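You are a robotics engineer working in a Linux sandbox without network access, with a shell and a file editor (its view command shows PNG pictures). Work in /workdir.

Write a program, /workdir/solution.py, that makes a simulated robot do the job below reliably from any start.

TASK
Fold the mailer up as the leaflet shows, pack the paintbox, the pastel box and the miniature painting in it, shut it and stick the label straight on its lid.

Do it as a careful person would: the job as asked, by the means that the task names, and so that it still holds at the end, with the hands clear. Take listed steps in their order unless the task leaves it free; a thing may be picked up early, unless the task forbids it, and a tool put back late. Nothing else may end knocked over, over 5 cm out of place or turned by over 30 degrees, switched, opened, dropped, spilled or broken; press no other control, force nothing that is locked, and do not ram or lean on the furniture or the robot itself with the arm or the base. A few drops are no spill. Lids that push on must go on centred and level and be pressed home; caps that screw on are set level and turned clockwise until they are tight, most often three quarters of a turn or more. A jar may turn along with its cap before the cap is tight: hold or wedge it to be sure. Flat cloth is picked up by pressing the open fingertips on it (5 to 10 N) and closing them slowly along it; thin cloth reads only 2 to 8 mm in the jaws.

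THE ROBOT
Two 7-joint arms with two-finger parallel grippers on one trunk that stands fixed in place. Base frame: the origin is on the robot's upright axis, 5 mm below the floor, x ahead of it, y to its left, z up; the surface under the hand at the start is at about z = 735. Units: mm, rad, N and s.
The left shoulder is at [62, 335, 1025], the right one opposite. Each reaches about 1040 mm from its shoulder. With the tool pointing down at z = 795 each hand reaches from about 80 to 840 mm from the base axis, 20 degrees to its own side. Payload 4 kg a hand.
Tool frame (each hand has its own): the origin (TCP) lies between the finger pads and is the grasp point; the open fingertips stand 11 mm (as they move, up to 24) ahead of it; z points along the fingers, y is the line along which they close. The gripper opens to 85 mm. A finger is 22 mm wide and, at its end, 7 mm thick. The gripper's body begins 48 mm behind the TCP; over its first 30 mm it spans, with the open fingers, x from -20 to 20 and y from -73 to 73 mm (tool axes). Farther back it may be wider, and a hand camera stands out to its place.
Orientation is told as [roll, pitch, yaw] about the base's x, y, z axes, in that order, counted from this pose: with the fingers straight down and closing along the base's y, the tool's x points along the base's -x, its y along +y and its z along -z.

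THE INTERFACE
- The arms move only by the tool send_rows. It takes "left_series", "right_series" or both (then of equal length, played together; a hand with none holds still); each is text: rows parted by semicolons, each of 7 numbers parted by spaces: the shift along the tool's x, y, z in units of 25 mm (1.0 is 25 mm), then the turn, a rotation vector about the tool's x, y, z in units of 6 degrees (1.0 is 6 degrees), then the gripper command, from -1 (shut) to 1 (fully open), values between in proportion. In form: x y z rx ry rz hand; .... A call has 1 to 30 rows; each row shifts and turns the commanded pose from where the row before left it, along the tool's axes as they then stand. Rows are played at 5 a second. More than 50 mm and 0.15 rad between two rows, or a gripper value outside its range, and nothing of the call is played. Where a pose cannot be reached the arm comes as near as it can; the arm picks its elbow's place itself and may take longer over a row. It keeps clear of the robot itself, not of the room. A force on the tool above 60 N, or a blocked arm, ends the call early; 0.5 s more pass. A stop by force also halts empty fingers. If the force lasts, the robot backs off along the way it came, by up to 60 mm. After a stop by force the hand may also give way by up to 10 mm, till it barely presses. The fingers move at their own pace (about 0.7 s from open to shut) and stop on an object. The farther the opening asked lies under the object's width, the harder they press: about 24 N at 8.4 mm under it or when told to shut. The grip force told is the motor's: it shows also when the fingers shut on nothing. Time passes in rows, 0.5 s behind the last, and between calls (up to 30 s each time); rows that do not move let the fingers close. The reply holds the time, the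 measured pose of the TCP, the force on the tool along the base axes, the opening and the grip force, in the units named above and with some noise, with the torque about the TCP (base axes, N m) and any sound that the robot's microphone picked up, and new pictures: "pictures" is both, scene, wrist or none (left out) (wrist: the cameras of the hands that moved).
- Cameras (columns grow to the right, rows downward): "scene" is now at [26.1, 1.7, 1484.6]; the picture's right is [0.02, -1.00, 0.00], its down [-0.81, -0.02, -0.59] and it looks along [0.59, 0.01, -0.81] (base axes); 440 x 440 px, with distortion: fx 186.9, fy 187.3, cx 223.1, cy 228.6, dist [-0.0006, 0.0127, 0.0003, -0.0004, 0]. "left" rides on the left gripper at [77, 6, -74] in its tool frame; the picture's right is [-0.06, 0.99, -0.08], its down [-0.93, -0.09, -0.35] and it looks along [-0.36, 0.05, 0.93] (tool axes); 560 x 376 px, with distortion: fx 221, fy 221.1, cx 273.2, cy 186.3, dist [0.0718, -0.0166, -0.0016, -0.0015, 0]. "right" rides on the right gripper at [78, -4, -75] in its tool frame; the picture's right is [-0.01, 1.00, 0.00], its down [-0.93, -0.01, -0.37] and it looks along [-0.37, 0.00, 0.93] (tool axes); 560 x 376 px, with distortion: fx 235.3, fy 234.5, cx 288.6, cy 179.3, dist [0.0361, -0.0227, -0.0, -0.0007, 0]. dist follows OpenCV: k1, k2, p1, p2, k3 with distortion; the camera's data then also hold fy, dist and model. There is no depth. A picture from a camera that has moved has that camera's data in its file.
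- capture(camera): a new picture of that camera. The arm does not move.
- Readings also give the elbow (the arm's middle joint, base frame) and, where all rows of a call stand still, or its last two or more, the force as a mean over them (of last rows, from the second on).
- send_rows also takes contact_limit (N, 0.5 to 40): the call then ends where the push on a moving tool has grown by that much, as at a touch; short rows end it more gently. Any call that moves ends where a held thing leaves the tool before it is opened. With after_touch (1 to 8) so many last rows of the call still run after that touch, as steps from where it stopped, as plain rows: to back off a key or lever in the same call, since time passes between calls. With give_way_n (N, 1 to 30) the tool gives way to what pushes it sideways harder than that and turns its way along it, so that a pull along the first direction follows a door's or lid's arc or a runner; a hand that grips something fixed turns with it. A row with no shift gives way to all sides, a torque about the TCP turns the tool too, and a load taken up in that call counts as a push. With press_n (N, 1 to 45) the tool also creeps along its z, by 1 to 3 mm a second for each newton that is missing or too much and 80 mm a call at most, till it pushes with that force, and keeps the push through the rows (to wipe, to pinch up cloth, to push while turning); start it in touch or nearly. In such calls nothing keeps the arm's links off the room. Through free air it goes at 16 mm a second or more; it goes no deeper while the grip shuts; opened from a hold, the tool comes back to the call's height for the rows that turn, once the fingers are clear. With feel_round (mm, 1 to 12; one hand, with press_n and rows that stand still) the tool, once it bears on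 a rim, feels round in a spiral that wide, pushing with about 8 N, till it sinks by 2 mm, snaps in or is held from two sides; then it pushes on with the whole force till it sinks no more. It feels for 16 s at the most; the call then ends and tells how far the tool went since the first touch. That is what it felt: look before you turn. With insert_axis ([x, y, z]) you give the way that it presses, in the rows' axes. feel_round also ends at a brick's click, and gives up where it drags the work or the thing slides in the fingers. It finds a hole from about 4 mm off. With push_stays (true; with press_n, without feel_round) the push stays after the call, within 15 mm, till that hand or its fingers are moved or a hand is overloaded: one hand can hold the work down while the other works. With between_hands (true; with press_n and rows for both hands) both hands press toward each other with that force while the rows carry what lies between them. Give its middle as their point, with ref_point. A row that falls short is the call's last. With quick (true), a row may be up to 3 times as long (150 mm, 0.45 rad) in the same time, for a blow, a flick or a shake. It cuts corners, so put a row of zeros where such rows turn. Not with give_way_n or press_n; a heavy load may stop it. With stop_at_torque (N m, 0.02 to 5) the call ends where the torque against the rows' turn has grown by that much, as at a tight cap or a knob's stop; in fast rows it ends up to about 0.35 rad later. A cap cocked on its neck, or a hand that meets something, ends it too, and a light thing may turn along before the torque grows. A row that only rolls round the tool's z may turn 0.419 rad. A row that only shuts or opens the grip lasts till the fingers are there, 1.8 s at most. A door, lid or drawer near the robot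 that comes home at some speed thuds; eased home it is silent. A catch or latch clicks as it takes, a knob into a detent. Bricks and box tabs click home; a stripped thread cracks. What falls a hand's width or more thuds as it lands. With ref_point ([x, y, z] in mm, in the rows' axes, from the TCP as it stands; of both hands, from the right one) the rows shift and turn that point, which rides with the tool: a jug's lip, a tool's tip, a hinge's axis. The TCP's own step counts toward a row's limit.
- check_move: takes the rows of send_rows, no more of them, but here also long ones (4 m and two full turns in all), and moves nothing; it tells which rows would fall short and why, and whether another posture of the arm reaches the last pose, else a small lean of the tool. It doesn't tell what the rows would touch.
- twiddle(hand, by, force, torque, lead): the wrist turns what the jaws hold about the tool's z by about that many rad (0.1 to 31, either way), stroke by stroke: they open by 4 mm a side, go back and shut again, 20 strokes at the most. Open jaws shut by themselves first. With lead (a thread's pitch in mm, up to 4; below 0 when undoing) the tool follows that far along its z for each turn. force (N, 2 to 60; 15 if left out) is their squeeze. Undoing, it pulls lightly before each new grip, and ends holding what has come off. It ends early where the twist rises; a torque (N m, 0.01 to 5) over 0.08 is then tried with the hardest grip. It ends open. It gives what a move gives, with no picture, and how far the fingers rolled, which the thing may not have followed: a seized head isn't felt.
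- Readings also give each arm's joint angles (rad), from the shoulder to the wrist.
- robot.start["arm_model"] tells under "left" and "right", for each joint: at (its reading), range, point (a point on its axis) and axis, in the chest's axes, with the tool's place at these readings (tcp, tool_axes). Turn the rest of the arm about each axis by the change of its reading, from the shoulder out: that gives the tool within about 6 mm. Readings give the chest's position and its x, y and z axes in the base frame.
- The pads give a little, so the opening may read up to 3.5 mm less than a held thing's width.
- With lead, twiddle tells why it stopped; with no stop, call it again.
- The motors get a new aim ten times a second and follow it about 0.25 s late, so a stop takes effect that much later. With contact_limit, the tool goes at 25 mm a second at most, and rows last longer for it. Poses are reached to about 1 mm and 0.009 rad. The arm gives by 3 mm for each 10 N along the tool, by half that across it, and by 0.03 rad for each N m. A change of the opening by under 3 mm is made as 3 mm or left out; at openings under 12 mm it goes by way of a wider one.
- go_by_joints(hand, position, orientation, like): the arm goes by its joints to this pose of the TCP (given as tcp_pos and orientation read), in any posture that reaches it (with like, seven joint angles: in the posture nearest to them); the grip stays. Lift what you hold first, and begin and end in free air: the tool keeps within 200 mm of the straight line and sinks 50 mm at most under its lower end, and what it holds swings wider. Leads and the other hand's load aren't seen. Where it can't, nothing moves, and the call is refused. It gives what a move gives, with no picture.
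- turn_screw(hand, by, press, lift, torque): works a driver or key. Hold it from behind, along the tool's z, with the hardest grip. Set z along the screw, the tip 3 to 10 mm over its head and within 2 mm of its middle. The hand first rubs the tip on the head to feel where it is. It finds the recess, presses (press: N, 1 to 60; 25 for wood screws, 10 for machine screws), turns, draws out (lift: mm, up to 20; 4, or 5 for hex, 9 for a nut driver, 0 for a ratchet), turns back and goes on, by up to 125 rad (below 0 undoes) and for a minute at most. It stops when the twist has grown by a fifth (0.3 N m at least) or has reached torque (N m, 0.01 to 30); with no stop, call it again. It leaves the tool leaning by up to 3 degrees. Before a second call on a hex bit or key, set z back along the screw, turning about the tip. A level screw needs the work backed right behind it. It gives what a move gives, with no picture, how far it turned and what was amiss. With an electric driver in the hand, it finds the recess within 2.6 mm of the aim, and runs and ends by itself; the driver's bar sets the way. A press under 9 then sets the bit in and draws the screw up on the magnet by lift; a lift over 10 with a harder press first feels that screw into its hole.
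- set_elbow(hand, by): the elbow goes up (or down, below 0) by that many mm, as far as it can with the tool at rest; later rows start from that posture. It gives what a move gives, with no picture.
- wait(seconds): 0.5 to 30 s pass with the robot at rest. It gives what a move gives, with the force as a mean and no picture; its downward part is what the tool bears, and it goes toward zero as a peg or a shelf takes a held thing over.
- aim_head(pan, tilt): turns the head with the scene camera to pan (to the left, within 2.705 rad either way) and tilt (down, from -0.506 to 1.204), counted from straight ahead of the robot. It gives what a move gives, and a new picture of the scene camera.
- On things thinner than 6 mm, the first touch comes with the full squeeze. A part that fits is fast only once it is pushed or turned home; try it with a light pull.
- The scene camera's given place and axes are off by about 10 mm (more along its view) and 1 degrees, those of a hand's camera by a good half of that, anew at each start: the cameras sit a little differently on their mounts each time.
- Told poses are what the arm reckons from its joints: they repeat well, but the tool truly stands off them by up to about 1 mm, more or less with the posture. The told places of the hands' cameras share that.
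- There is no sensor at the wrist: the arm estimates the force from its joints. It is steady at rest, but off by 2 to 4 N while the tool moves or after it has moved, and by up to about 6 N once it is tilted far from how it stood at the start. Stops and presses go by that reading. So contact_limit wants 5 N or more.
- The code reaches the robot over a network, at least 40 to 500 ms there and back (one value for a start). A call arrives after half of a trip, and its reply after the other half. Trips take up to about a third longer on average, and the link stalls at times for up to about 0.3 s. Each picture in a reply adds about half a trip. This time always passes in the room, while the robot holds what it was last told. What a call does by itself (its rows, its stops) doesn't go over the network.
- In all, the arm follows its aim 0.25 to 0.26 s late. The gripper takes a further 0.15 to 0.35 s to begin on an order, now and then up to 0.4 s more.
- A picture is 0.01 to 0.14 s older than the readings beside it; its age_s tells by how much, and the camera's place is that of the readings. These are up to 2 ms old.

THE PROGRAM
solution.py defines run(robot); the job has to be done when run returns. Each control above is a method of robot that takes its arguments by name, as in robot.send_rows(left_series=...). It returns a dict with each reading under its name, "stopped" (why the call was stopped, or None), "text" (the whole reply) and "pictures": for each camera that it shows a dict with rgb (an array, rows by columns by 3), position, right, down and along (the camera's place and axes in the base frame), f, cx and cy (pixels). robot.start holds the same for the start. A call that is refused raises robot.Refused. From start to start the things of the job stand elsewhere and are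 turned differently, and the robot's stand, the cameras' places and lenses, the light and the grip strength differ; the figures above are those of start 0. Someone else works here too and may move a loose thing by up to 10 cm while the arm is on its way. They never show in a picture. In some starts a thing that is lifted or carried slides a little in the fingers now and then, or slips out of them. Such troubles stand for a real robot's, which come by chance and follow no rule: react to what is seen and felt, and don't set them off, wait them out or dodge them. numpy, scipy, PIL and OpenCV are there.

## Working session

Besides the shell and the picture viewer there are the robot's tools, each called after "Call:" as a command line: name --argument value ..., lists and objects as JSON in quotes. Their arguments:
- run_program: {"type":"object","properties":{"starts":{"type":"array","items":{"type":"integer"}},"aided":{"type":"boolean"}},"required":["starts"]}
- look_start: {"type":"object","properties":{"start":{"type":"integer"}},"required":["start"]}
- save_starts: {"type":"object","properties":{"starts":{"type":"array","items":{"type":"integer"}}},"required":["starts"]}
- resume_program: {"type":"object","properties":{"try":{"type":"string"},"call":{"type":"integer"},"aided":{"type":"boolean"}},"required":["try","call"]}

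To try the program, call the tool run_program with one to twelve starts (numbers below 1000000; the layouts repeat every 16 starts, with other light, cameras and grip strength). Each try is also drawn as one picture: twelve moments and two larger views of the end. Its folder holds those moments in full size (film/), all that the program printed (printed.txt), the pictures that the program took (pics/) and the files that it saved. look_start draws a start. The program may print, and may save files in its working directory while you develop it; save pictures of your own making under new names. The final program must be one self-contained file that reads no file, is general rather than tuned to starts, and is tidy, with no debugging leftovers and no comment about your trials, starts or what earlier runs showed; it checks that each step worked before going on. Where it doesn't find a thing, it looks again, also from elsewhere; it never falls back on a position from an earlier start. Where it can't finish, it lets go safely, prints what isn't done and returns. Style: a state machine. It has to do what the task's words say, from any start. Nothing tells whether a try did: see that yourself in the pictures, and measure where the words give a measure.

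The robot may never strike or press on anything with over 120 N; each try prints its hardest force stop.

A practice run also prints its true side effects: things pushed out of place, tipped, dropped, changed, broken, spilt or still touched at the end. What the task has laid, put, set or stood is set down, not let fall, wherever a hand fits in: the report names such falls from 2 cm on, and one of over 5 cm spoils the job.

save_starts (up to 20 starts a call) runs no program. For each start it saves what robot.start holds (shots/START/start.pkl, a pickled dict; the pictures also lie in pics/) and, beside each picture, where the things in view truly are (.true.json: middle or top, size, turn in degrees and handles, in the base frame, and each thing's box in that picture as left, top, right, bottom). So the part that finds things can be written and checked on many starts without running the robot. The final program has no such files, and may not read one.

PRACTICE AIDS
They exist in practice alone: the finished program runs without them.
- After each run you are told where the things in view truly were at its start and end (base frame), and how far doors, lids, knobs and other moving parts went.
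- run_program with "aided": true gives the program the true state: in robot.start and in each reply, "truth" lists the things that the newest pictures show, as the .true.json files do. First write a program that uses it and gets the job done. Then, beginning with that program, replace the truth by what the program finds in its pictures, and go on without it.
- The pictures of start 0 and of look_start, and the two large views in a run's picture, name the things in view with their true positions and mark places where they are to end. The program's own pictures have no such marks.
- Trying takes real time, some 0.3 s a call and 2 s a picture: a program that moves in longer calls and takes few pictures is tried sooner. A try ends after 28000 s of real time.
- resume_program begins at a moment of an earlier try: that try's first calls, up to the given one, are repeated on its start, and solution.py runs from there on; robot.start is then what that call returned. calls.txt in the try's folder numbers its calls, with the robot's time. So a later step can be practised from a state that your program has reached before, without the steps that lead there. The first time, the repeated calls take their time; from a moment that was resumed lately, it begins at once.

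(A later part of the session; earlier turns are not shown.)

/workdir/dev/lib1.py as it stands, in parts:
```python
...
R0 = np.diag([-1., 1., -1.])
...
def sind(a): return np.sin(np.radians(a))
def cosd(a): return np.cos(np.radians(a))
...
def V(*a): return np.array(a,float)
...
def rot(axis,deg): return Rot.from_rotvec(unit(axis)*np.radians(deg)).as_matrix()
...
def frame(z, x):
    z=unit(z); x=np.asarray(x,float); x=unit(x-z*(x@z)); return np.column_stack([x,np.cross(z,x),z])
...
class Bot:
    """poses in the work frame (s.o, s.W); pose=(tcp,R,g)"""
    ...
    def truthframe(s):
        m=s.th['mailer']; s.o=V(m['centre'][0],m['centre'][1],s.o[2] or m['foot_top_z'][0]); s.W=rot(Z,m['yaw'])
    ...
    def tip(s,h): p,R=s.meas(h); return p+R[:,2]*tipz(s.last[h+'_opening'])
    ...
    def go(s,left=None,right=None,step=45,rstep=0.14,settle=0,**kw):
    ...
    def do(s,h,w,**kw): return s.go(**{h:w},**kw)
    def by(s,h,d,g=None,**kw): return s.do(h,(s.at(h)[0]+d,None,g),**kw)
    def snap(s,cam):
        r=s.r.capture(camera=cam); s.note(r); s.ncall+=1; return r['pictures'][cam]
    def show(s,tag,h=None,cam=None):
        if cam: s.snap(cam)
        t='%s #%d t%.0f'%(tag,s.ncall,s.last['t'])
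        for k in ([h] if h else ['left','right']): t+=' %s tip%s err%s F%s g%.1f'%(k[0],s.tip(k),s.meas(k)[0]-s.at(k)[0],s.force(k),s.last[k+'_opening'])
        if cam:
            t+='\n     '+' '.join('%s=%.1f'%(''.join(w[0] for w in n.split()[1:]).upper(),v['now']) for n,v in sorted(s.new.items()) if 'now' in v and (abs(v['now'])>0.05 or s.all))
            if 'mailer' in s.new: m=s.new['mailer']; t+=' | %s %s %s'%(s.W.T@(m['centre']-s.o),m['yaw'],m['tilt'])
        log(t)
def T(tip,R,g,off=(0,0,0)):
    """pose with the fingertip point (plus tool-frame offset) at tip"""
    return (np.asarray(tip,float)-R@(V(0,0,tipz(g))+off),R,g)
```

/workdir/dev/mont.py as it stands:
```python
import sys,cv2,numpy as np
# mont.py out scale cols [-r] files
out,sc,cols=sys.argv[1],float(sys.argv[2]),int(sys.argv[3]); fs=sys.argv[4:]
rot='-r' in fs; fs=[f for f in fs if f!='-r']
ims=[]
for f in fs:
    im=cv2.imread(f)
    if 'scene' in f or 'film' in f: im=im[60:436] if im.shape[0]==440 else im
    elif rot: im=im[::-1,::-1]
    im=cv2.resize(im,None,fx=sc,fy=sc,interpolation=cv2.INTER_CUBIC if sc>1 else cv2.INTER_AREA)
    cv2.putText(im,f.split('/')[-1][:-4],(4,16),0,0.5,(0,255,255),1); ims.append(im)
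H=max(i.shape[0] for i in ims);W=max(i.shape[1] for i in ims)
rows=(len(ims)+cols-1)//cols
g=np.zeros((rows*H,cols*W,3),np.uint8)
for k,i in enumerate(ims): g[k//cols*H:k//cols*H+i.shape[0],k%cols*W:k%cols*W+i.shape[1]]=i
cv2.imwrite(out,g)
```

```bash
cd /workdir; cat $(ls -d runs/* | tail -1)/log.txt | sed -z 's/\n     / /g'
```

```text
a13 #2 t70 r tip[  41.  -125.8   14.1] err[ 0.9 -4.8 -2.4] F[ 0.5 -7.  -1.6] g0.0 FW=12.3 | [1.  5.  1.2] -89.0 0
a16 #4 t72 r tip[  41.  -124.8   17.3] err[ 0.9 -4.5 -2.5] F[ 1.7 -7.7 -1.7] g0.0 FW=14.4 | [1.  5.  1.2] -89.0 0
a20 #6 t74 r tip[  39.6 -119.1   23.9] err[-0.4 -0.5 -0.2] F[-0.3 -0.7  1.4] g0.0 FW=0.2 | [1.  5.  1.2] -89.0 0
a25 #8 t76 r tip[  39.1 -116.7   29.7] err[-0.9 -0.2  0.4] F[ 0.5 -1.4  0.6] g0.0 FW=0.2 | [1.  5.  1.2] -89.0 0
a30 #10 t78 r tip[  39.4 -114.4   34.5] err[-0.6 -0.5  0.2] F[ 0.5 -1.4  0.9] g0.0 FW=0.2 | [1.  5.  1.2] -89.0 0
a40 #12 t80 r tip[  39.3 -107.9   43.9] err[-0.7 -0.5  0.4] F[ 1.1 -1.3  0.7] g0.0 FW=0.2 | [1.  5.  1.2] -89.0 0
a50 #14 t81 r tip[  39.8 -100.    51.7] err[-0.2 -0.5  0.3] F[ 0.2 -1.1  0.5] g0.0 FW=0.2 | [1.  5.  1.2] -89.0 0
rel #16 t84 r tip[  39.  -139.9   45.8] err[-1.   0.1  0.8] F[-0.2  0.1  0.4] g0.0 FW=0.2 | [1.  5.  1.2] -89.0 0
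a70 #19 t93 r tip[ 39.  -75.3  49.5] err[-1.  -0.2  0.5] F[-0.8 -1.5  0.4] g0.0 LFE=0.8 RFE=1.1 | [1.  5.  1.2] -89.0 0
 back4 #21 t94 r tip[ 39.1 -79.   47.8] err[-0.9 -0.7  0.1] F[-1.1 -1.2  0.3] g0.0 LFE=0.8 RFE=1.1 | [1.  5.  1.2] -89.0 0
 back8 #23 t96 r tip[ 39.3 -81.5  46.9] err[-0.7 -0.   0.7] F[-0.8 -1.1  0.4] g0.0 LFE=0.8 RFE=1.1 | [1.  5.  1.2] -89.0 0
 back14 #25 t98 r tip[ 39.2 -86.5  43.7] err[-0.8 -0.5  0.2] F[-0.3 -0.8 -0.1] g0.0 LFE=0.8 RFE=1.1 | [1.  5.  1.2] -89.0 0
 back20 #27 t100 r tip[ 39.4 -90.6  40.9] err[-0.6 -0.5  0.6] F[-0.4 -0.7  0.4] g0.0 LFE=0.8 RFE=1.1 | [1.  5.  1.2] -89.0 0
rel #29 t103 r tip[  39.1 -140.4   45.7] err[-0.9 -0.4  0.7] F[-0.9 -0.8 -0.1] g0.0 LFE=0.8 RFE=1.1 | [2.  5.  1.2] -89.0 0
rel+10 #30 t103 r tip[  39.1 -140.4   45.7] err[-0.9 -0.4  0.7] F[-0.9 -0.8 -0.1] g0.0 LFE=0.8 RFE=1.1 | [2.  5.  1.2] -89.0 0
a90 #33 t122 r tip[ 39.  -58.5  52.5] err[-1.  -0.5  0.5] F[ 0.4 -2.1 -0.1] g0.0 LFE=0.8 RFE=1.1 | [2.  5.  1.2] -89.0 0
 back4 #35 t124 r tip[ 39.  -61.5  53. ] err[-0.9 -0.   1.1] F[-0.1 -1.5  0.1] g0.0 LFE=0.7 RFE=1.1 | [2.  5.  1.2] -89.0 0
 back8 #37 t126 r tip[ 39.3 -65.4  52. ] err[-0.6 -0.4  0.5] F[-0.3 -1.6  0.1] g0.0 LFE=0.7 RFE=1.1 | [2.  5.  1.2] -89.0 0
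 back14 #39 t128 r tip[ 38.6 -70.4  50.9] err[-1.3 -0.3  0.4] F[ 0.2 -1.7  0.1] g0.0 LFE=0.7 RFE=1.1 | [2.  5.  1.2] -89.0 0
 back20 #41 t130 r tip[ 39.1 -75.5  50.1] err[-0.8 -0.4  1.1] F[ 0.1 -1.1  0.4] g0.0 LFE=0.7 RFE=1.1 | [2.  5.  1.2] -89.0 0
rel #43 t132 r tip[  39.6 -140.8   45.7] err[-0.4 -0.8  0.7] F[-0.4 -1.2 -1. ] g0.0 LFE=0.7 RFE=1.1 | [2.  5.  1.2] -89.0 0
rel+10 #44 t132 r tip[  39.6 -140.8   45.7] err[-0.4 -0.8  0.7] F[-0.4 -1.2 -1. ] g0.0 LFE=0.7 RFE=1.1 | [2.  5.  1.2] -89.0 0
a120 #47 t152 r tip[ 39.4 -33.7  46. ] err[-0.6 -0.8  0.7] F[-0.5 -1.1  0.4] g0.0 LFE=0.7 RFE=1.1 | [2.  5.  1.2] -89.0 0
 back4 #49 t154 r tip[ 39.1 -36.6  47.5] err[-0.9 -0.6  0.5] F[-0.4 -0.9  0. ] g0.0 LFE=0.7 RFE=1.1 | [2.  5.  1.2] -89.0 0
 back8 #51 t156 r tip[ 39.2 -39.7  49.2] err[-0.8 -0.5  0.8] F[-0.9 -0.6  0.2] g0.0 LFE=0.7 RFE=1.1 | [2.  5.  1.2] -89.0 0
 back14 #53 t157 r tip[ 39.5 -44.4  50.3] err[-0.5 -0.3  0.2] F[-0.6 -0.3  0. ] g0.0 LFE=0.7 RFE=1.1 | [2.  5.  1.2] -89.0 0
 back20 #55 t159 r tip[ 39.2 -49.7  52. ] err[-0.8 -0.5  0.7] F[-0.5  0.1 -0.1] g0.0 LFE=0.7 RFE=1.1 | [2.  5.  1.2] -89.0 0
rel #57 t162 r tip[  39.3 -141.5   45.8] err[-0.7 -1.6  0.8] F[ 0.2 -0.6  0.8] g0.0 LFE=0.7 RFE=1.1 | [2.  5.  1.2] -89.0 0
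rel+10 #58 t162 r tip[  39.3 -141.5   45.8] err[-0.7 -1.6  0.8] F[ 0.2 -0.6  0.8] g0.0 LFE=0.7 RFE=1.1 | [2.  5.  1.2] -89.0 0
```

```bash
cd /workdir
cat dev/lib1.py > solution.py; cat >> solution.py <<'E'
def run(robot):
    b=Bot(robot); b.truthframe()
    Rd=frame(-Z,-Y); R2=frame(-Z,-X)
    Rl=rot(Y,-35)@Rd
    x=35
    b.go(left=T([-10,15,60],Rl,0),right=T([x,-150,60],R2,0))
    b.go(left=T([-10,15,15],Rl,0),right=T([x,-150,10],R2,0))
    b.do('right',T([x,-150,-6],R2,0),step=2,contact_limit=5); b.show('touch','right')
    b.o[2]+=b.tip('right')[2]
    b.do('left',T([-10,15,-5],Rl,0),step=2,contact_limit=5); b.by('left',V(0,0,-17),settle=2); b.show('hold','left')
    C=V(9,5.5*np.sign(R2[1,1]),0)
    def edge(a,L): return V(x-9,-57.5-L*cosd(a),L*sind(a)-0.5)
    L=60
    b.do('right',[T(edge(0,75),R2,0,C),T(edge(0,L),R2,0,C)],step=5,settle=2); b.show('push','right')
    for a,ro,pi in ((4,0,0),(8,12,0),(12,25,0),(14,25,15),(17,25,32),(24,25,40),(32,0,40),(45,0,35)):
        R=rot(X,pi)@rot(Y,ro)@R2
        b.do('right',T(edge(a,L if a<20 else L-(a-20)*0.7),R,0,C),step=5,settle=2); b.show('a%d'%a,'right','right')
    def e2(a,L=45): return V(x,-54-7-L*cosd(a),L*sind(a))
    R=rot(X,35)@R2
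    b.do('right',T(e2(12,55),rot(X,45)@R2,0),step=5,settle=2); b.show('rel','right','right')
    for a in (70,95,125):
        Rq=lambda q: rot(X,max(0,48-q/2))@R2
        b.do('right',[T(e2(q),Rq(q),0) for q in list(range(15,a+1,5))],step=10,settle=2); b.show('a%d'%a,'right','right')
        for d in (5,12,24,40):
            b.do('right',T(e2(a-d),Rq(a-d),0),step=5,settle=2); b.show(' back%d'%d,'right','right')
        b.do('right',T(e2(20,65),Rq(20),0),step=10,settle=2); b.show('rel','right','right')
        robot.wait(seconds=10); b.show('rel+10','right','right')
E
```

```text
(no output)
```

Call:
run_program --starts '[13]' --aided true

```text
start 13: the program ran to its end; ended at 120 s after 66 calls; force stops 0; side effects: art box is still touched; picture: runs/011_start13/film.png
truly, at the start (base frame, mm): mailer middle [481.0, -44.0, 729.0], turned -90.0 degrees; paintbox middle [386.0, 335.0, 735.0], turned 157.0 degrees; mailer inside top [485.0, -44.0, 731.0], turned -90.0 degrees; pastel box middle [543.0, 290.0, 736.0], turned 163.0 degrees; miniature painting middle [665.0, 156.0, 735.0], turned -76.0 degrees; label middle [646.0, -337.0, 803.0], turned -49.0 degrees; leaflet middle [825.0, 358.0, 860.0], turned -90.0 degrees; mailer right wall top middle [481.0, -215.0, 729.0], turned to 0.0 degrees (shut 90.0, open 0.0); mailer right outer wall middle [481.0, -177.0, 729.0], turned to -0.0 degrees (shut 90.0, open 0.0); mailer right inner wall middle [481.0, -253.0, 729.0], turned to 0.0 degrees (shut 90.0, open 0.0); mailer right back ear middle [572.0, -164.0, 729.0], turned to 0.0 degrees (shut 90.0, open 0.0); mailer right front ear middle [390.0, -164.0, 729.0], turned to -0.0 degrees (shut 90.0, open 0.0); label feeder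 middle [673.0, -314.0, 765.0], turned -49.0 degrees; mailer left inner wall middle [481.0, 166.0, 729.0], turned to 0.0 degrees (shut 90.0, open 0.0); mailer right lid wing middle [664.0, -156.0, 729.0], turned to 0.0 degrees (shut 90.0, open 0.0); mailer back wall middle [574.0, -43.0, 729.0], turned to -0.0 degrees (shut 90.0, open 0.0)
truly, at the end (base frame, mm): mailer middle [486.0, -45.0, 729.0], turned -89.0 degrees; paintbox middle [386.0, 335.0, 735.0], turned 157.0 degrees; mailer inside top [490.0, -45.0, 731.0], turned -89.0 degrees; pastel box middle [543.0, 290.0, 736.0], turned 163.0 degrees; miniature painting middle [665.0, 156.0, 735.0], turned -76.0 degrees; label middle [646.0, -337.0, 803.0], turned -49.0 degrees; mailer front wall middle [394.0, -46.0, 729.0], turned to 0.0 degrees (shut 90.0, open 0.0); mailer back wall middle [579.0, -44.0, 729.0], turned to 0.0 degrees (shut 90.0, open 0.0); mailer right front ear middle [396.0, -167.0, 729.0], turned to 0.0 degrees (shut 90.0, open 0.0); mailer left outer wall middle [485.0, 88.0, 729.0], turned to 0.0 degrees (shut 90.0, open 0.0); mailer left back ear middle [576.0, 77.0, 729.0], turned to 0.0 degrees (shut 90.0, open 0.0); mailer left front ear middle [394.0, 74.0, 729.0], turned to 0.0 degrees (shut 90.0, open 0.0); mailer left wall top middle [484.0, 127.0, 729.0], turned to -0.0 degrees (shut 90.0, open 0.0); mailer right outer wall middle [488.0, -179.0, 729.0], turned to 0.0 degrees (shut 90.0, open 0.0); mailer right back ear middle [579.0, -165.0, 729.0], turned to 0.0 degrees (shut 90.0, open 0.0); mailer lid middle [670.0, -43.0, 729.0], turned to -0.0 degrees (shut 90.0, open 0.0)
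truly, parts that move: mailer right wall top turns from 90 (shut) to 0 (open) degrees: 0 at the start, 0 to 0 on the way, -0 at the end; mailer right outer wall turns from 90 (shut) to 0 (open) degrees: -0 at the start, -0 to -0 on the way, 0 at the end; mailer right inner wall turns from 90 (shut) to 0 (open) degrees: 0 at the start, 0 to 0 on the way, 0 at the end; mailer right back ear turns from 90 (shut) to 0 (open) degrees: 0 at the start, 0 to 0 on the way, 0 at the end; mailer right front ear turns from 90 (shut) to 0 (open) degrees: -0 at the start, -0 to -0 on the way, 0 at the end; mailer left inner wall turns from 90 (shut) to 0 (open) degrees: 0 at the start, 0 to 0 on the way, 0 at the end; mailer right lid wing turns from 90 (shut) to 0 (open) degrees: 0 at the start, 0 to 0 on the way, 0 at the end; mailer back wall turns from 90 (shut) to 0 (open) degrees: -0 at the start, -0 to -0 on the way, 0 at the end
```

```bash
cd /workdir; cat $(ls -d runs/* | tail -1)/log.txt | sed -z 's/\n     / /g'
```

```text
touch #3 t7 r tip[  35.2 -150.2   -0.1] err[ 0.2 -0.1  0. ] F[ 0.2 -1.7  1.3] g0.0
hold #5 t11 l tip[-8.2 16.4  4.5] err[ 1.5  1.4 15.8] F[-5.  -7.1 28.6] g0.0
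push #6 t13 r tip[  36.4 -128.8    0. ] err[ 1.3 -5.5  0.5] F[  1.1 -11.3   5.1] g0.0
a4 #8 t15 r tip[  36.6 -127.6    1.5] err[ 1.5 -4.4 -2.2] F[ 0.1 -8.4 -0.7] g0.0 FW=1.4 | [1.  5.  1.1] -89.0 0
a8 #10 t17 r tip[  35.3 -123.1    5.6] err[ 0.6 -0.7 -0.4] F[-1.  -0.9  0.6] g0.0  | [1.  5.  1.1] -89.0 0
a12 #12 t19 r tip[  34.4 -122.1    8.4] err[ 0.3 -0.3  0.2] F[-0.9 -0.7  1.5] g0.0  | [1.  5.  1.1] -89.0 0
a14 #14 t21 r tip[  34.4 -120.7    8.8] err[ 0.3 -0.4 -0.1] F[-0.4  1.   0.4] g0.0  | [1.  5.  1.1] -89.0 0
   # 15 ['right hand out of reach, approached as far as the arm can: row 1 (row 1: joint 4 at its end (1 is at the shoulder); short by 1.0 mm and 0.07 rad)']
a17 #16 t22 r tip[  34.3 -119.4    9.1] err[0. 0. 0.] F[-0.8  0.1  0.2] g0.0  | [1.  5.  1.1] -89.0 0
   # 17 ['right hand out of reach, approached as far as the arm can: row 1 (row 1: joint 4 at its end (1 is at the shoulder); short by 1.0 mm and 0.122 rad)']
a24 #18 t24 r tip[  34.3 -119.5    9.2] err[0. 0. 0.] F[-0.6 -0.1  0.5] g0.0  | [1.  5.  1.1] -89.0 0
a32 #20 t30 r tip[  34.8 -105.4   23.6] err[-0.2  0.   0.3] F[-0.4 -1.3 -1.4] g0.0  | [1.  5.  1.1] -89.0 0
a45 #22 t33 r tip[ 34.9 -91.6  26.6] err[-0.1  0.5  0.2] F[-0.5 -2.1 -0.3] g0.0  | [1.  5.  1.1] -89.0 0
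rel #24 t36 r tip[  34.8 -114.9   11.8] err[-0.2 -0.   0.4] F[-1.9 -0.1 -1.1] g0.0  | [1.  5.  1.1] -89.0 0
a70 #26 t40 r tip[ 34.8 -76.8  42.2] err[-0.2 -0.4 -0.1] F[-0.6 -0.5  0.3] g0.0  | [1.  5.  1.1] -89.0 0
 back5 #28 t42 r tip[ 34.8 -80.1  41. ] err[-0.3 -0.1  0.2] F[-0.2  0.1  0.7] g0.0  | [1.  5.  1.1] -89.0 0
 back12 #30 t44 r tip[ 34.4 -84.5  39. ] err[-0.6  0.4  0.8] F[ 0.8 -0.3  1.2] g0.0  | [1.  5.  1.1] -89.0 0
 back24 #32 t46 r tip[ 34.8 -92.4  32.5] err[-0.3 -0.3  0.1] F[ 0.4 -0.4  0.1] g0.0  | [1.  5.  1.1] -89.0 0
 back40 #34 t48 r tip[ 34.8 -99.9  22.7] err[-0.3  0.1  0.2] F[ 0.4 -0.2 -0.6] g0.0  | [1.  5.  1.1] -89.0 0
rel #36 t51 r tip[  35.  -122.    22.4] err[-0.   0.1  0.2] F[-0.5 -0.1 -0.1] g0.0  | [1.  5.  1.1] -89.0 0
rel+10 #37 t51 r tip[  35.  -122.    22.4] err[-0.   0.1  0.2] F[-0.5 -0.1 -0.1] g0.0  | [1.  5.  1.1] -89.0 0
a95 #39 t67 r tip[ 35.1 -57.1  45. ] err[ 0.1 -0.   0.2] F[-0.2 -1.3  1.2] g0.0  | [1.  5.  1.1] -89.0 0
 back5 #41 t69 r tip[ 35.2 -61.1  45.7] err[ 0.1 -0.   0.7] F[-0.1 -0.9  1.3] g0.0  | [1.  5.  1.1] -89.0 0
 back12 #43 t71 r tip[ 34.8 -66.9  44.8] err[-0.2 -0.4  0.1] F[ 0.1 -1.1  0.9] g0.0  | [1.  5.  1.1] -89.0 0
 back24 #45 t74 r tip[ 34.8 -75.9  43.3] err[-0.1 -0.2  0.7] F[ 0.1 -0.2  0.1] g0.0  | [1.  5.  1.1] -89.0 0
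 back40 #47 t76 r tip[ 34.9 -87.5  37.7] err[-0.  -0.7  0.9] F[ 0.3 -1.   0.2] g0.0  | [1.  5.  1.1] -89.0 0
rel #49 t79 r tip[  35.1 -122.2   22.6] err[-0.  -0.1  0.4] F[0.8 0.1 1.1] g0.0  | [1.  5.  1.1] -89.0 0
rel+10 #50 t79 r tip[  35.1 -122.2   22.6] err[-0.  -0.1  0.4] F[0.8 0.1 1.1] g0.0  | [1.  5.  1.1] -89.0 0
a125 #52 t96 r tip[ 35.4 -35.6  37.1] err[ 0.4 -0.4  0.2] F[ 0.  -1.6  0.1] g0.0  | [1.  5.  1.1] -89.0 0
 back5 #54 t98 r tip[ 35.4 -39.1  39.5] err[ 0.3 -0.6  0.5] F[ 0.2 -0.6 -0.6] g0.0  | [1.  5.  1.1] -89.0 0
 back12 #56 t100 r tip[ 35.4 -43.8  41.9] err[ 0.3 -0.5  0.5] F[ 0.1 -0.2 -0.4] g0.0  | [1.  5.  1.1] -89.0 0
 back24 #58 t102 r tip[ 35.7 -52.6  44.8] err[ 0.6 -0.3  0.6] F[-0.2 -0.4  0.2] g0.0  | [1.  5.  1.1] -89.0 0
 back40 #60 t104 r tip[ 35.6 -65.4  45.2] err[ 0.6 -0.5  0.4] F[ 0.5 -0.9  0.4] g0.0  | [1.  5.  1.1] -89.0 0
rel #62 t108 r tip[  35.1 -122.3   22.9] err[-0.  -0.2  0.7] F[ 0.1 -0.8 -0.1] g0.0  | [1.  5.  1.1] -89.0 0
rel+10 #63 t108 r tip[  35.1 -122.3   22.9] err[-0.  -0.2  0.7] F[ 0.1 -0.8 -0.1] g0.0  | [1.  5.  1.1] -89.0 0
```

```bash
cd /workdir && cat dev/lib1.py > solution.py; cat >> solution.py <<'E'
def run(robot):
    b=Bot(robot); b.truthframe()
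    Rd=frame(-Z,-Y); R2=frame(-Z,-X)
    Rl=rot(Y,-45)@Rd
    x=55
    H=V(-35,5,0)
    b.go(left=T(H+60*Z,Rl,0),right=T([x,-150,60],R2,0))
    R2=frame(-Z,X)
    b.go(left=T(H+15*Z,Rl,0),right=[T([x,-150,60],frame(-Z,Y),0),T([x,-150,10],R2,0)])
    b.do('right',T([x,-150,-6],R2,0),step=2,contact_limit=5); b.show('touch','right')
    b.o[2]+=b.tip('right')[2]
    b.do('left',T(H-5*Z,Rl,0),step=2,contact_limit=5); b.by('left',V(0,0,-15),settle=2); b.show('hold','left')
    sg=np.sign(R2[1,1])
    ok=False
    for g,pi,pre in ((70,6,3),(70,6,5),(70,15,4)):
        C=V(0,-g/2*sg,0)
        b.do('right',T([x,-140,20],rot(X,pi)@R2,g,C),settle=3); b.snap('right'); b.truthframe()
        def edge(a,L): return V(x,-57.5-L*cosd(a),L*sind(a)-0.3+4.3*sind(pi))
        L=69.6-pre
        b.do('right',[T(edge(0,75),rot(X,pi)@R2,g,C),T(edge(0,L),rot(X,pi)@R2,g,C)],step=5,settle=2); b.show('push','right')
        for a in (3,6,10,15,20,26,33,40):
            b.do('right',T(edge(a,L),rot(X,pi)@R2,g,C),step=5,settle=2); b.show('a%d'%a,'right','right')
            if a>4 and b.th['mailer front wall']['now']<a/3: break
        else: ok=True; break
    if ok:
        for a in (33,26,20,15,10,5):
            b.do('right',T(edge(a,L+1),rot(X,pi)@R2,g,C),step=5,settle=2); b.show('a%d'%a,'right','right')
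        b.by('right',V(0,-15,0)); b.show('rel','right','right')
    # side
    b.by('right',V(0,-10,70))
    R2=frame(-Z,Y); sg=np.sign(R2[0,1])
    b.do('right',T([270,0,70],R2,0))
    for g,pi,pre in ((70,6,2.5),(70,6,4)):
        C=V(0,g/2*sg,0); R=rot(Y,pi)@R2
        b.do('right',T([255,0,20],R,g,C),settle=3); b.snap('right'); b.truthframe()
        def edge(a,L): return V(98+L*cosd(a),0,L*sind(a)-0.5+4.3*sind(pi))
        for L in (150,147,145,145.5-pre):
            b.do('right',T(edge(0,L),R,g,C),step=5,settle=2); b.show('push','right')
        for a in (3,6,10,15,20,26,33,40):
            b.do('right',T(edge(a,L),R,g,C),step=5,settle=2); b.show('a%d'%a,'right','right')
            if a>4 and b.th['mailer right outer wall']['now']<a/5: break
        else: break
E
```

```text
(no output)
```

Call:
run_program --starts '[13]' --aided true

```text
start 13: the program ran to its end; ended at 90 s after 66 calls; force stops 0; side effects: art box is still touched; picture: runs/012_start13/film.png
truly, at the start (base frame, mm): mailer middle [481.0, -44.0, 729.0], turned -90.0 degrees; paintbox middle [386.0, 335.0, 735.0], turned 157.0 degrees; mailer inside top [485.0, -44.0, 731.0], turned -90.0 degrees; pastel box middle [543.0, 290.0, 736.0], turned 163.0 degrees; miniature painting middle [665.0, 156.0, 735.0], turned -76.0 degrees; label middle [646.0, -337.0, 803.0], turned -49.0 degrees; leaflet middle [825.0, 358.0, 860.0], turned -90.0 degrees; mailer right wall top middle [481.0, -215.0, 729.0], turned to 0.0 degrees (shut 90.0, open 0.0); mailer right outer wall middle [481.0, -177.0, 729.0], turned to -0.0 degrees (shut 90.0, open 0.0); mailer right inner wall middle [481.0, -253.0, 729.0], turned to 0.0 degrees (shut 90.0, open 0.0); mailer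 right back ear middle [572.0, -164.0, 729.0], turned to 0.0 degrees (shut 90.0, open 0.0); mailer right front ear middle [390.0, -164.0, 729.0], turned to -0.0 degrees (shut 90.0, open 0.0); label feeder middle [673.0, -314.0, 765.0], turned -49.0 degrees; mailer left inner wall middle [481.0, 166.0, 729.0], turned to 0.0 degrees (shut 90.0, open 0.0); mailer right lid wing middle [664.0, -156.0, 729.0], turned to 0.0 degrees (shut 90.0, open 0.0); mailer back wall middle [574.0, -43.0, 729.0], turned to -0.0 degrees (shut 90.0, open 0.0)
truly, at the end (base frame, mm): mailer middle [484.0, -45.0, 729.0], turned -89.0 degrees; paintbox middle [386.0, 335.0, 735.0], turned 157.0 degrees; mailer inside top [488.0, -45.0, 731.0], turned -89.0 degrees; pastel box middle [543.0, 290.0, 736.0], turned 163.0 degrees; miniature painting middle [665.0, 156.0, 735.0], turned -76.0 degrees; mailer right wall top middle [487.0, -217.0, 730.0], turned to -0.7 degrees (shut 90.0, open 0.0); mailer right inner wall middle [488.0, -254.0, 730.0], turned to -0.8 degrees (shut 90.0, open 0.0); mailer left outer wall middle [482.0, 89.0, 729.0], turned to 0.0 degrees (shut 90.0, open 0.0); mailer right outer wall middle [486.0, -178.0, 730.0], turned to 0.8 degrees (shut 90.0, open 0.0); mailer back wall middle [577.0, -43.0, 729.0], turned to 0.0 degrees (shut 90.0, open 0.0); mailer left back ear middle [573.0, 77.0, 729.0], turned to 0.0 degrees (shut 90.0, open 0.0); mailer front wall middle [392.0, -46.0, 729.0], turned to 0.1 degrees (shut 90.0, open 0.0); mailer left front ear middle [391.0, 74.0, 729.0], turned to 0.0 degrees (shut 90.0, open 0.0); mailer left wall top middle [481.0, 127.0, 729.0], turned to -0.0 degrees (shut 90.0, open 0.0); mailer right back ear middle [577.0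, -164.0, 729.0], turned to 0.0 degrees (shut 90.0, open 0.0); mailer right front ear middle [395.0, -167.0, 729.0], turned to 0.0 degrees (shut 90.0, open 0.0)
truly, parts that move: mailer right wall top turns from 90 (shut) to 0 (open) degrees: 0 at the start, -0.7 to 9.5 on the way, -0.7 at the end; mailer right outer wall turns from 90 (shut) to 0 (open) degrees: -0 at the start, -0 to 10.5 on the way, 0.8 at the end; mailer right inner wall turns from 90 (shut) to 0 (open) degrees: 0 at the start, -0.8 to 8.9 on the way, -0.8 at the end; mailer right back ear turns from 90 (shut) to 0 (open) degrees: 0 at the start, 0 to 0 on the way, 0 at the end; mailer right front ear turns from 90 (shut) to 0 (open) degrees: -0 at the start, -0 to -0 on the way, 0 at the end; mailer left inner wall turns from 90 (shut) to 0 (open) degrees: 0 at the start, 0 to 0 on the way, -0 at the end; mailer right lid wing turns from 90 (shut) to 0 (open) degrees: 0 at the start, 0 to 0 on the way, 0 at the end; mailer back wall turns from 90 (shut) to 0 (open) degrees: -0 at the start, -0 to -0 on the way, 0 at the end
```

```bash
cd /workdir; cat $(ls -d runs/* | tail -1)/log.txt | sed -z 's/\n     / /g'
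```

```text
touch #3 t11 r tip[  54.6 -150.1   -0.2] err[-0.4 -0.1  0. ] F[-0.1 -0.8  1.1] g0.0
hold #5 t15 l tip[-34.5   5.2   6.6] err[ 0.2  0.2 14.9] F[-5.9 -5.1 27.9] g0.0
push #8 t20 r tip[ 54.  -90.5   5.4] err[-1.  -1.   1.3] F[-0.4 -4.5  5.8] g70.8
a3 #10 t21 r tip[ 54.3 -89.5   7.3] err[-0.7 -0.3  0. ] F[-0.1 -1.5  0.7] g70.0  | [0.  1.  1.2] -90.0 0
a6 #12 t23 r tip[ 54.1 -88.9  10.6] err[-0.9  0.  -0.1] F[-0.1 -1.3  0.3] g70.0  | [0.  1.  1.2] -90.0 0
push #15 t28 r tip[ 55.1 -90.4   4. ] err[-0.  -2.9 -0.1] F[ 0.  -5.8  2.6] g70.8
a3 #17 t30 r tip[ 55.3 -90.4   6.1] err[ 0.2 -3.1 -1.2] F[ 0.6 -5.5  0.8] g70.3 FW=1.7 | [1.  1.  1.2] -89.0 0
a6 #19 t32 r tip[ 55.2 -89.7   9.8] err[ 0.1 -2.7 -0.8] F[ 0.8 -5.3 -0.1] g70.3 FW=4.4 | [1.  1.  1.2] -89.0 0
a10 #21 t34 r tip[ 54.1 -86.3  14.7] err[-0.9  0.  -0.3] F[ 0.3 -1.5  0.6] g70.0 FW=0.2 | [1.  1.  1.2] -89.0 0
push #24 t39 r tip[ 55.  -92.1  10. ] err[ 0.  -2.6 -0.1] F[-0.2 -4.5  1.8] g70.8
a3 #26 t40 r tip[ 55.4 -91.5  12.4] err[ 0.3 -2.2 -0.9] F[ 0.4 -3.8  0.3] g70.3 FW=1.9 | [0.  1.  1.2] -89.0 0
a6 #28 t42 r tip[ 55.6 -91.3  15.3] err[ 0.5 -2.1 -1.4] F[ 0.3 -3.8 -0.2] g70.3 FW=4.3 | [0.  1.  1.2] -89.0 0
a10 #30 t44 r tip[ 54.1 -88.5  21.4] err[-0.8 -0.2  0.1] F[ 0.2 -1.   0.7] g70.0 FW=0.1 | [0.  1.  1.2] -89.0 0
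push #35 t54 r tip[212.9   0.3   4.3] err[-0.4  0.3  0.4] F[-0.4 -1.5  1.9] g70.8
push #36 t55 r tip[209.8   0.    4.6] err[-0.4  0.   0.7] F[ 0.8 -1.5  0.3] g70.8
push #37 t56 r tip[207.8  -0.    4.3] err[-0.5 -0.1  0.4] F[ 1.3 -1.1  1.8] g70.8
push #38 t58 r tip[206.9  -0.    4.4] err[ 0.6 -0.   0.4] F[ 3.  -1.9  0.7] g71.2
a3 #40 t59 r tip[206.8  -0.1  11.9] err[ 0.7 -0.1  0.4] F[ 2.9 -0.9  0.1] g71.2 FW=0.1 RIW=1.0 ROW=1.9 RWT=1.1 | [0.  0.  1.2] -89.0 0
a6 #42 t61 r tip[206.    0.2  18.3] err[ 0.5  0.2 -0.6] F[ 3.4 -1.5 -0.2] g71.2 FW=0.1 RIW=2.9 ROW=2.8 RWT=3.1 | [0.  0.  1.2] -89.0 0
a10 #44 t63 r tip[204.2   0.   28.6] err[ 0.1  0.  -0.2] F[ 3.1 -1.9 -0.3] g71.2 FW=0.1 RIW=4.4 ROW=5.3 RWT=4.7 | [0.  0.  1.2] -89.0 0
a15 #46 t66 r tip[201.1  -0.1  40.9] err[-0.3 -0.1 -0.1] F[ 2.9 -2.   0.2] g71.2 FW=0.1 RIW=6.6 ROW=8.1 RWT=7.0 | [0.  0.  1.2] -89.0 0
a20 #48 t68 r tip[196.1  -0.2  52.8] err[-1.4 -0.3  0. ] F[ 0.6 -0.5  0.4] g70.8 FW=0.1 RIW=-0.4 ROW=0.4 RWT=-0.4 | [0.  0.  1.2] -89.0 0
push #51 t72 r tip[212.6   0.4   4.2] err[-0.7  0.4  0.3] F[-0.3 -1.5  1.1] g70.8
push #52 t74 r tip[209.    0.2   4.6] err[-1.2  0.1  0.7] F[-0.  -1.2  0.8] g70.8
push #53 t75 r tip[207.1  -0.2   4.4] err[-1.1 -0.2  0.5] F[ 0.6 -1.3  1.9] g70.8
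push #54 t77 r tip[206.7  -0.1   4.5] err[ 1.9 -0.1  0.4] F[ 4.3 -0.7  0.7] g71.5
a3 #56 t78 r tip[206.5  -0.2  11.3] err[ 1.9 -0.2 -0.2] F[ 4.3 -1.   0.7] g71.5 FW=0.1 RIW=1.7 ROW=1.1 RWT=1.8 | [0.  0.  1.2] -89.0 0
a6 #58 t80 r tip[205.7  -0.1  18.6] err[ 1.7 -0.1 -0.2] F[ 3.6 -1.8  0.4] g71.2 FW=0.1 RIW=3.3 ROW=2.4 RWT=3.5 | [0.  0.  1.2] -89.0 0
a10 #60 t82 r tip[203.8   0.   28.6] err[1.2 0.  0.1] F[ 3.1 -1.6  0.3] g71.2 FW=0.1 RIW=5.9 ROW=3.9 RWT=6.1 | [0.  0.  1.2] -89.0 0
a15 #62 t85 r tip[200.8  -0.   40.4] err[ 0.9 -0.  -0.2] F[ 3.  -1.7  0.6] g71.2 FW=0.1 RIW=7.1 ROW=7.4 RWT=7.5 | [0.  0.  1.2] -89.0 0
a20 #64 t87 r tip[196.5   0.1  52.4] err[0.3 0.1 0. ] F[ 2.6 -2.1  0. ] g71.2 FW=0.1 RIW=8.9 ROW=10.5 RWT=9.5 | [0.  0.  1.2] -89.0 0
a26 #66 t89 r tip[188.9   0.3  66.2] err[-1.4  0.3  0.3] F[-0.5 -1.1 -1.3] g70.8 FW=0.1 RIW=-0.8 ROW=0.8 RWT=-0.7 | [0.  0.  1.2] -89.0 0
```

```bash
cd /workdir
cat dev/lib1.py > solution.py; cat >> solution.py <<'E'
def run(robot):
    b=Bot(robot); b.truthframe()
    Rd=frame(-Z,-Y)
    Rl=rot(Y,-45)@Rd
    H=V(-5,0,0)
    R2=frame(-Z,Y); sg=np.sign(R2[0,1])
    b.go(left=T(H+60*Z,Rl,0),right=[T([260,0,160],frame(-Z,-X),0),T([260,0,60],R2,0)])
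    b.go(left=T(H+15*Z,Rl,0),right=[T([260,0,10],R2,0)])
    b.do('right',T([260,0,-6],R2,0),step=2,contact_limit=5); b.show('touch','right')
    b.o[2]+=b.tip('right')[2]
    b.do('left',T(H-5*Z,Rl,0),step=2,contact_limit=5); b.by('left',V(0,0,-15),settle=2); b.show('hold','left')
    g,pi,pre=70,6,3.5
    C=V(9,g/2*sg,0); R=rot(Y,pi)@R2
    b.do('right',T([255,9,20],R,g,C),settle=3)
    def edge(a,L): return V(98+L*cosd(a),9,L*sind(a)-0.5+4.3*sind(pi))
    L=145.5-pre
    b.do('right',[T(edge(0,150),R,g,C),T(edge(0,L),R,g,C)],step=5,settle=2); b.show('push','right')
    for a,ro,pi2,d in ((4,0,6,0),(7,15,6,0),(9,35,6,0),(10,35,20,0),(11,35,40,0),(11,35,45,8),(11,0,45,14)):
        R=rot(Y,pi2)@rot(X,ro)@R2
        b.do('right',T(edge(a,L-d),R,g,C),step=5,settle=2); b.show('a%d'%a,'right','right')
        if a>4 and b.th['mailer right outer wall']['now']<1.5: return
    C=V(0,g/2*sg,0)
    g=85
    for p in ([205,0,35],[185,0,45]):
        b.do('right',T(p,R,g,V(0,g/2*sg,0)),step=5,settle=2); b.show('in','right','right')
E
```

```text
(no output)
```

Call:
run_program --starts '[13]' --aided true

```text
start 13: the program ran to its end; ended at 21 s after 11 calls; force stops 0; side effects: art box right inner is still touched; art box is still touched; picture: runs/013_start13/film.png
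truly, at the start (base frame, mm): mailer middle [481.0, -44.0, 729.0], turned -90.0 degrees; paintbox middle [386.0, 335.0, 735.0], turned 157.0 degrees; mailer inside top [485.0, -44.0, 731.0], turned -90.0 degrees; pastel box middle [543.0, 290.0, 736.0], turned 163.0 degrees; miniature painting middle [665.0, 156.0, 735.0], turned -76.0 degrees; label middle [646.0, -337.0, 803.0], turned -49.0 degrees; leaflet middle [825.0, 358.0, 860.0], turned -90.0 degrees; mailer right wall top middle [481.0, -215.0, 729.0], turned to 0.0 degrees (shut 90.0, open 0.0); mailer right outer wall middle [481.0, -177.0, 729.0], turned to -0.0 degrees (shut 90.0, open 0.0); mailer right inner wall middle [481.0, -253.0, 729.0], turned to 0.0 degrees (shut 90.0, open 0.0); mailer right back ear middle [572.0, -164.0, 729.0], turned to 0.0 degrees (shut 90.0, open 0.0); mailer right front ear middle [390.0, -164.0, 729.0], turned to -0.0 degrees (shut 90.0, open 0.0); label feeder middle [673.0, -314.0, 765.0], turned -49.0 degrees; mailer left inner wall middle [481.0, 166.0, 729.0], turned to 0.0 degrees (shut 90.0, open 0.0); mailer right lid wing middle [664.0, -156.0, 729.0], turned to 0.0 degrees (shut 90.0, open 0.0); mailer back wall middle [574.0, -43.0, 729.0], turned to -0.0 degrees (shut 90.0, open 0.0)
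truly, at the end (base frame, mm): mailer middle [482.0, -44.0, 729.0], turned -90.0 degrees; paintbox middle [386.0, 335.0, 735.0], turned 157.0 degrees; mailer inside top [486.0, -44.0, 731.0], turned -90.0 degrees; pastel box middle [543.0, 290.0, 736.0], turned 163.0 degrees; miniature painting middle [665.0, 156.0, 735.0], turned -76.0 degrees; label middle [646.0, -337.0, 803.0], turned -49.0 degrees; mailer right inner wall middle [483.0, -253.0, 737.0], turned to 4.0 degrees (shut 90.0, open 0.0); mailer right wall top middle [483.0, -216.0, 731.0], turned to 4.1 degrees (shut 90.0, open 0.0); mailer right outer wall middle [483.0, -178.0, 730.0], turned to 1.0 degrees (shut 90.0, open 0.0); mailer front wall middle [390.0, -44.0, 729.0], turned to 0.0 degrees (shut 90.0, open 0.0); mailer back wall middle [575.0, -44.0, 729.0], turned to -0.0 degrees (shut 90.0, open 0.0); mailer left outer wall middle [482.0, 89.0, 729.0], turned to 0.0 degrees (shut 90.0, open 0.0); mailer right front ear middle [392.0, -165.0, 729.0], turned to 0.0 degrees (shut 90.0, open 0.0); mailer right back ear middle [574.0, -164.0, 729.0], turned to 0.0 degrees (shut 90.0, open 0.0); mailer left back ear middle [573.0, 77.0, 729.0], turned to 0.0 degrees (shut 90.0, open 0.0); mailer left front ear middle [391.0, 76.0, 729.0], turned to 0.0 degrees (shut 90.0, open 0.0)
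truly, parts that move: mailer right wall top turns from 90 (shut) to 0 (open) degrees: 0 at the start, 0 to 4.1 on the way, 4.1 at the end; mailer right outer wall turns from 90 (shut) to 0 (open) degrees: -0 at the start, -0 to 1.4 on the way, 1 at the end; mailer right inner wall turns from 90 (shut) to 0 (open) degrees: 0 at the start, 0 to 4 on the way, 4 at the end; mailer right back ear turns from 90 (shut) to 0 (open) degrees: 0 at the start, 0 to 0 on the way, 0 at the end; mailer right front ear turns from 90 (shut) to 0 (open) degrees: -0 at the start, -0 to -0 on the way, 0 at the end; mailer left inner wall turns from 90 (shut) to 0 (open) degrees: 0 at the start, 0 to 0 on the way, 0 at the end; mailer right lid wing turns from 90 (shut) to 0 (open) degrees: 0 at the start, 0 to 0 on the way, 0 at the end; mailer back wall turns from 90 (shut) to 0 (open) degrees: -0 at the start, -0 to -0 on the way, -0 at the end
```

```bash
cd /workdir; R=$(ls -d runs/* | tail -1); cat $R/log.txt | sed -z 's/\n     / /g'; tail -1 $R/calls.txt; python3 dev/mont.py pics/a.png 1 3 $(ls $R/pics/*right.png | tail -6)
```

```text
touch #3 t9 r tip[259.6  -0.2  -0. ] err[-0.5 -0.1  0. ] F[ 0.8 -1.   1.3] g0.0
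hold #5 t13 l tip[-3.8  0.8  6.5] err[ 0.9  0.8 15. ] F[-4.9 -6.1 26.5] g0.0
push #7 t17 r tip[208.   -0.5   3.8] err[ 2.6 -0.5 -0.1] F[ 4.9 -0.1  0.7] g70.8
a4 #9 t19 r tip[207.4  -0.4  13.4] err[ 2.4 -0.4 -0.4] F[4.  0.2 0.6] g70.8 RIW=2.5 ROW=1.4 RWT=2.6 | [1. 1. 1.] -90.0 0
a7 #11 t21 r tip[206.6   0.8  19.1] err[2.6 0.6 0.3] F[ 4.9  2.2 -0.3] g70.8 RIW=4.0 ROW=1.0 RWT=4.1 | [0. 1. 1.] -90.0 0
11 21.1 s capture
```

```bash
cd /workdir && sed -i "s/if a>4 and b.th\['mailer right outer wall'\]\['now'\]<1.5: return/if a>4 and b.th['mailer right outer wall']['now']+b.th['mailer right inner wall']['now']<1.5: return/" solution.py
```

```text
(no output)
```

Call:
run_program --starts '[13]' --aided true

```text
start 13: the program ran to its end; ended at 24 s after 13 calls; force stops 0; side effects: art box is still touched; picture: runs/014_start13/film.png
truly, at the start (base frame, mm): mailer middle [481.0, -44.0, 729.0], turned -90.0 degrees; paintbox middle [386.0, 335.0, 735.0], turned 157.0 degrees; mailer inside top [485.0, -44.0, 731.0], turned -90.0 degrees; pastel box middle [543.0, 290.0, 736.0], turned 163.0 degrees; miniature painting middle [665.0, 156.0, 735.0], turned -76.0 degrees; label middle [646.0, -337.0, 803.0], turned -49.0 degrees; leaflet middle [825.0, 358.0, 860.0], turned -90.0 degrees; mailer right wall top middle [481.0, -215.0, 729.0], turned to 0.0 degrees (shut 90.0, open 0.0); mailer right outer wall middle [481.0, -177.0, 729.0], turned to -0.0 degrees (shut 90.0, open 0.0); mailer right inner wall middle [481.0, -253.0, 729.0], turned to 0.0 degrees (shut 90.0, open 0.0); mailer right back ear middle [572.0, -164.0, 729.0], turned to 0.0 degrees (shut 90.0, open 0.0); mailer right front ear middle [390.0, -164.0, 729.0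], turned to -0.0 degrees (shut 90.0, open 0.0); label feeder middle [673.0, -314.0, 765.0], turned -49.0 degrees; mailer left inner wall middle [481.0, 166.0, 729.0], turned to 0.0 degrees (shut 90.0, open 0.0); mailer right lid wing middle [664.0, -156.0, 729.0], turned to 0.0 degrees (shut 90.0, open 0.0); mailer back wall middle [574.0, -43.0, 729.0], turned to -0.0 degrees (shut 90.0, open 0.0)
truly, at the end (base frame, mm): mailer middle [483.0, -44.0, 729.0], turned -90.0 degrees; paintbox middle [386.0, 335.0, 735.0], turned 157.0 degrees; mailer inside top [487.0, -43.0, 731.0], turned -90.0 degrees; pastel box middle [543.0, 290.0, 736.0], turned 163.0 degrees; miniature painting middle [665.0, 156.0, 735.0], turned -76.0 degrees; label middle [646.0, -337.0, 803.0], turned -49.0 degrees; mailer right inner wall middle [484.0, -253.0, 730.0], turned to 0.7 degrees (shut 90.0, open 0.0); mailer right wall top middle [484.0, -215.0, 729.0], turned to 0.7 degrees (shut 90.0, open 0.0); mailer right outer wall middle [484.0, -177.0, 729.0], turned to 0.0 degrees (shut 90.0, open 0.0); mailer front wall middle [391.0, -44.0, 729.0], turned to 0.0 degrees (shut 90.0, open 0.0); mailer back wall middle [576.0, -43.0, 729.0], turned to 0.0 degrees (shut 90.0, open 0.0); mailer left outer wall middle [482.0, 90.0, 729.0], turned to 0.1 degrees (shut 90.0, open 0.0); mailer right front ear middle [393.0, -165.0, 729.0], turned to 0.0 degrees (shut 90.0, open 0.0); mailer left front ear middle [391.0, 76.0, 729.0], turned to 0.0 degrees (shut 90.0, open 0.0); mailer left back ear middle [573.0, 78.0, 729.0], turned to 0.0 degrees (shut 90.0, open 0.0); mailer right back ear middle [575.0, -163.0, 729.0], turned to 0.0 degrees (shut 90.0, open 0.0)
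truly, parts that move: mailer right wall top turns from 90 (shut) to 0 (open) degrees: 0 at the start, 0 to 4.2 on the way, 0.7 at the end; mailer right outer wall turns from 90 (shut) to 0 (open) degrees: -0 at the start, -0 to 0.8 on the way, 0 at the end; mailer right inner wall turns from 90 (shut) to 0 (open) degrees: 0 at the start, 0 to 4.2 on the way, 0.7 at the end; mailer right back ear turns from 90 (shut) to 0 (open) degrees: 0 at the start, 0 to 0 on the way, 0 at the end; mailer right front ear turns from 90 (shut) to 0 (open) degrees: -0 at the start, -0 to -0 on the way, 0 at the end; mailer left inner wall turns from 90 (shut) to 0 (open) degrees: 0 at the start, 0 to 0 on the way, 0 at the end; mailer right lid wing turns from 90 (shut) to 0 (open) degrees: 0 at the start, 0 to 0 on the way, 0 at the end; mailer back wall turns from 90 (shut) to 0 (open) degrees: -0 at the start, -0 to -0 on the way, 0 at the end
```

```bash
cd /workdir; R=$(ls -d runs/* | tail -1); cat $R/log.txt | sed -z 's/\n     / /g'; tail -1 $R/calls.txt; python3 dev/mont.py pics/a.png 1 3 $(ls $R/pics/*right.png | tail -6)
```

```text
touch #3 t9 r tip[259.5  -0.7  -0. ] err[-0.6 -0.6  0. ] F[ 0.4 -0.9  1.3] g0.0
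hold #5 t13 l tip[-4.4  0.6  6.5] err[ 0.3  0.6 15. ] F[-5.  -6.5 26.3] g0.0
push #7 t17 r tip[208.   -1.4   3.8] err[ 2.6 -1.3 -0.1] F[ 4.9 -1.7  0.9] g70.8
a4 #9 t19 r tip[207.5  -1.4  13.3] err[ 2.5 -1.3 -0.5] F[ 3.8 -1.4  0.7] g70.8 RIW=3.0 ROW=0.8 RWT=3.1 | [1. 1. 1.] -90.0 0
a7 #11 t21 r tip[206.6   0.2  18.7] err[ 2.5  0.  -0.1] F[ 4.9  1.5 -0.4] g70.8 RIW=4.2 ROW=0.7 RWT=4.2 | [0. 1. 1.] -90.0 0
a9 #13 t23 r tip[201.9   1.   20.5] err[-1.1 -0.6 -0.1] F[-0.5  0.6 -0.3] g70.0 LOW=0.1 RIW=0.7 RWT=0.7 | [0. 2. 1.] -90.0 0
13 23.7 s capture
```

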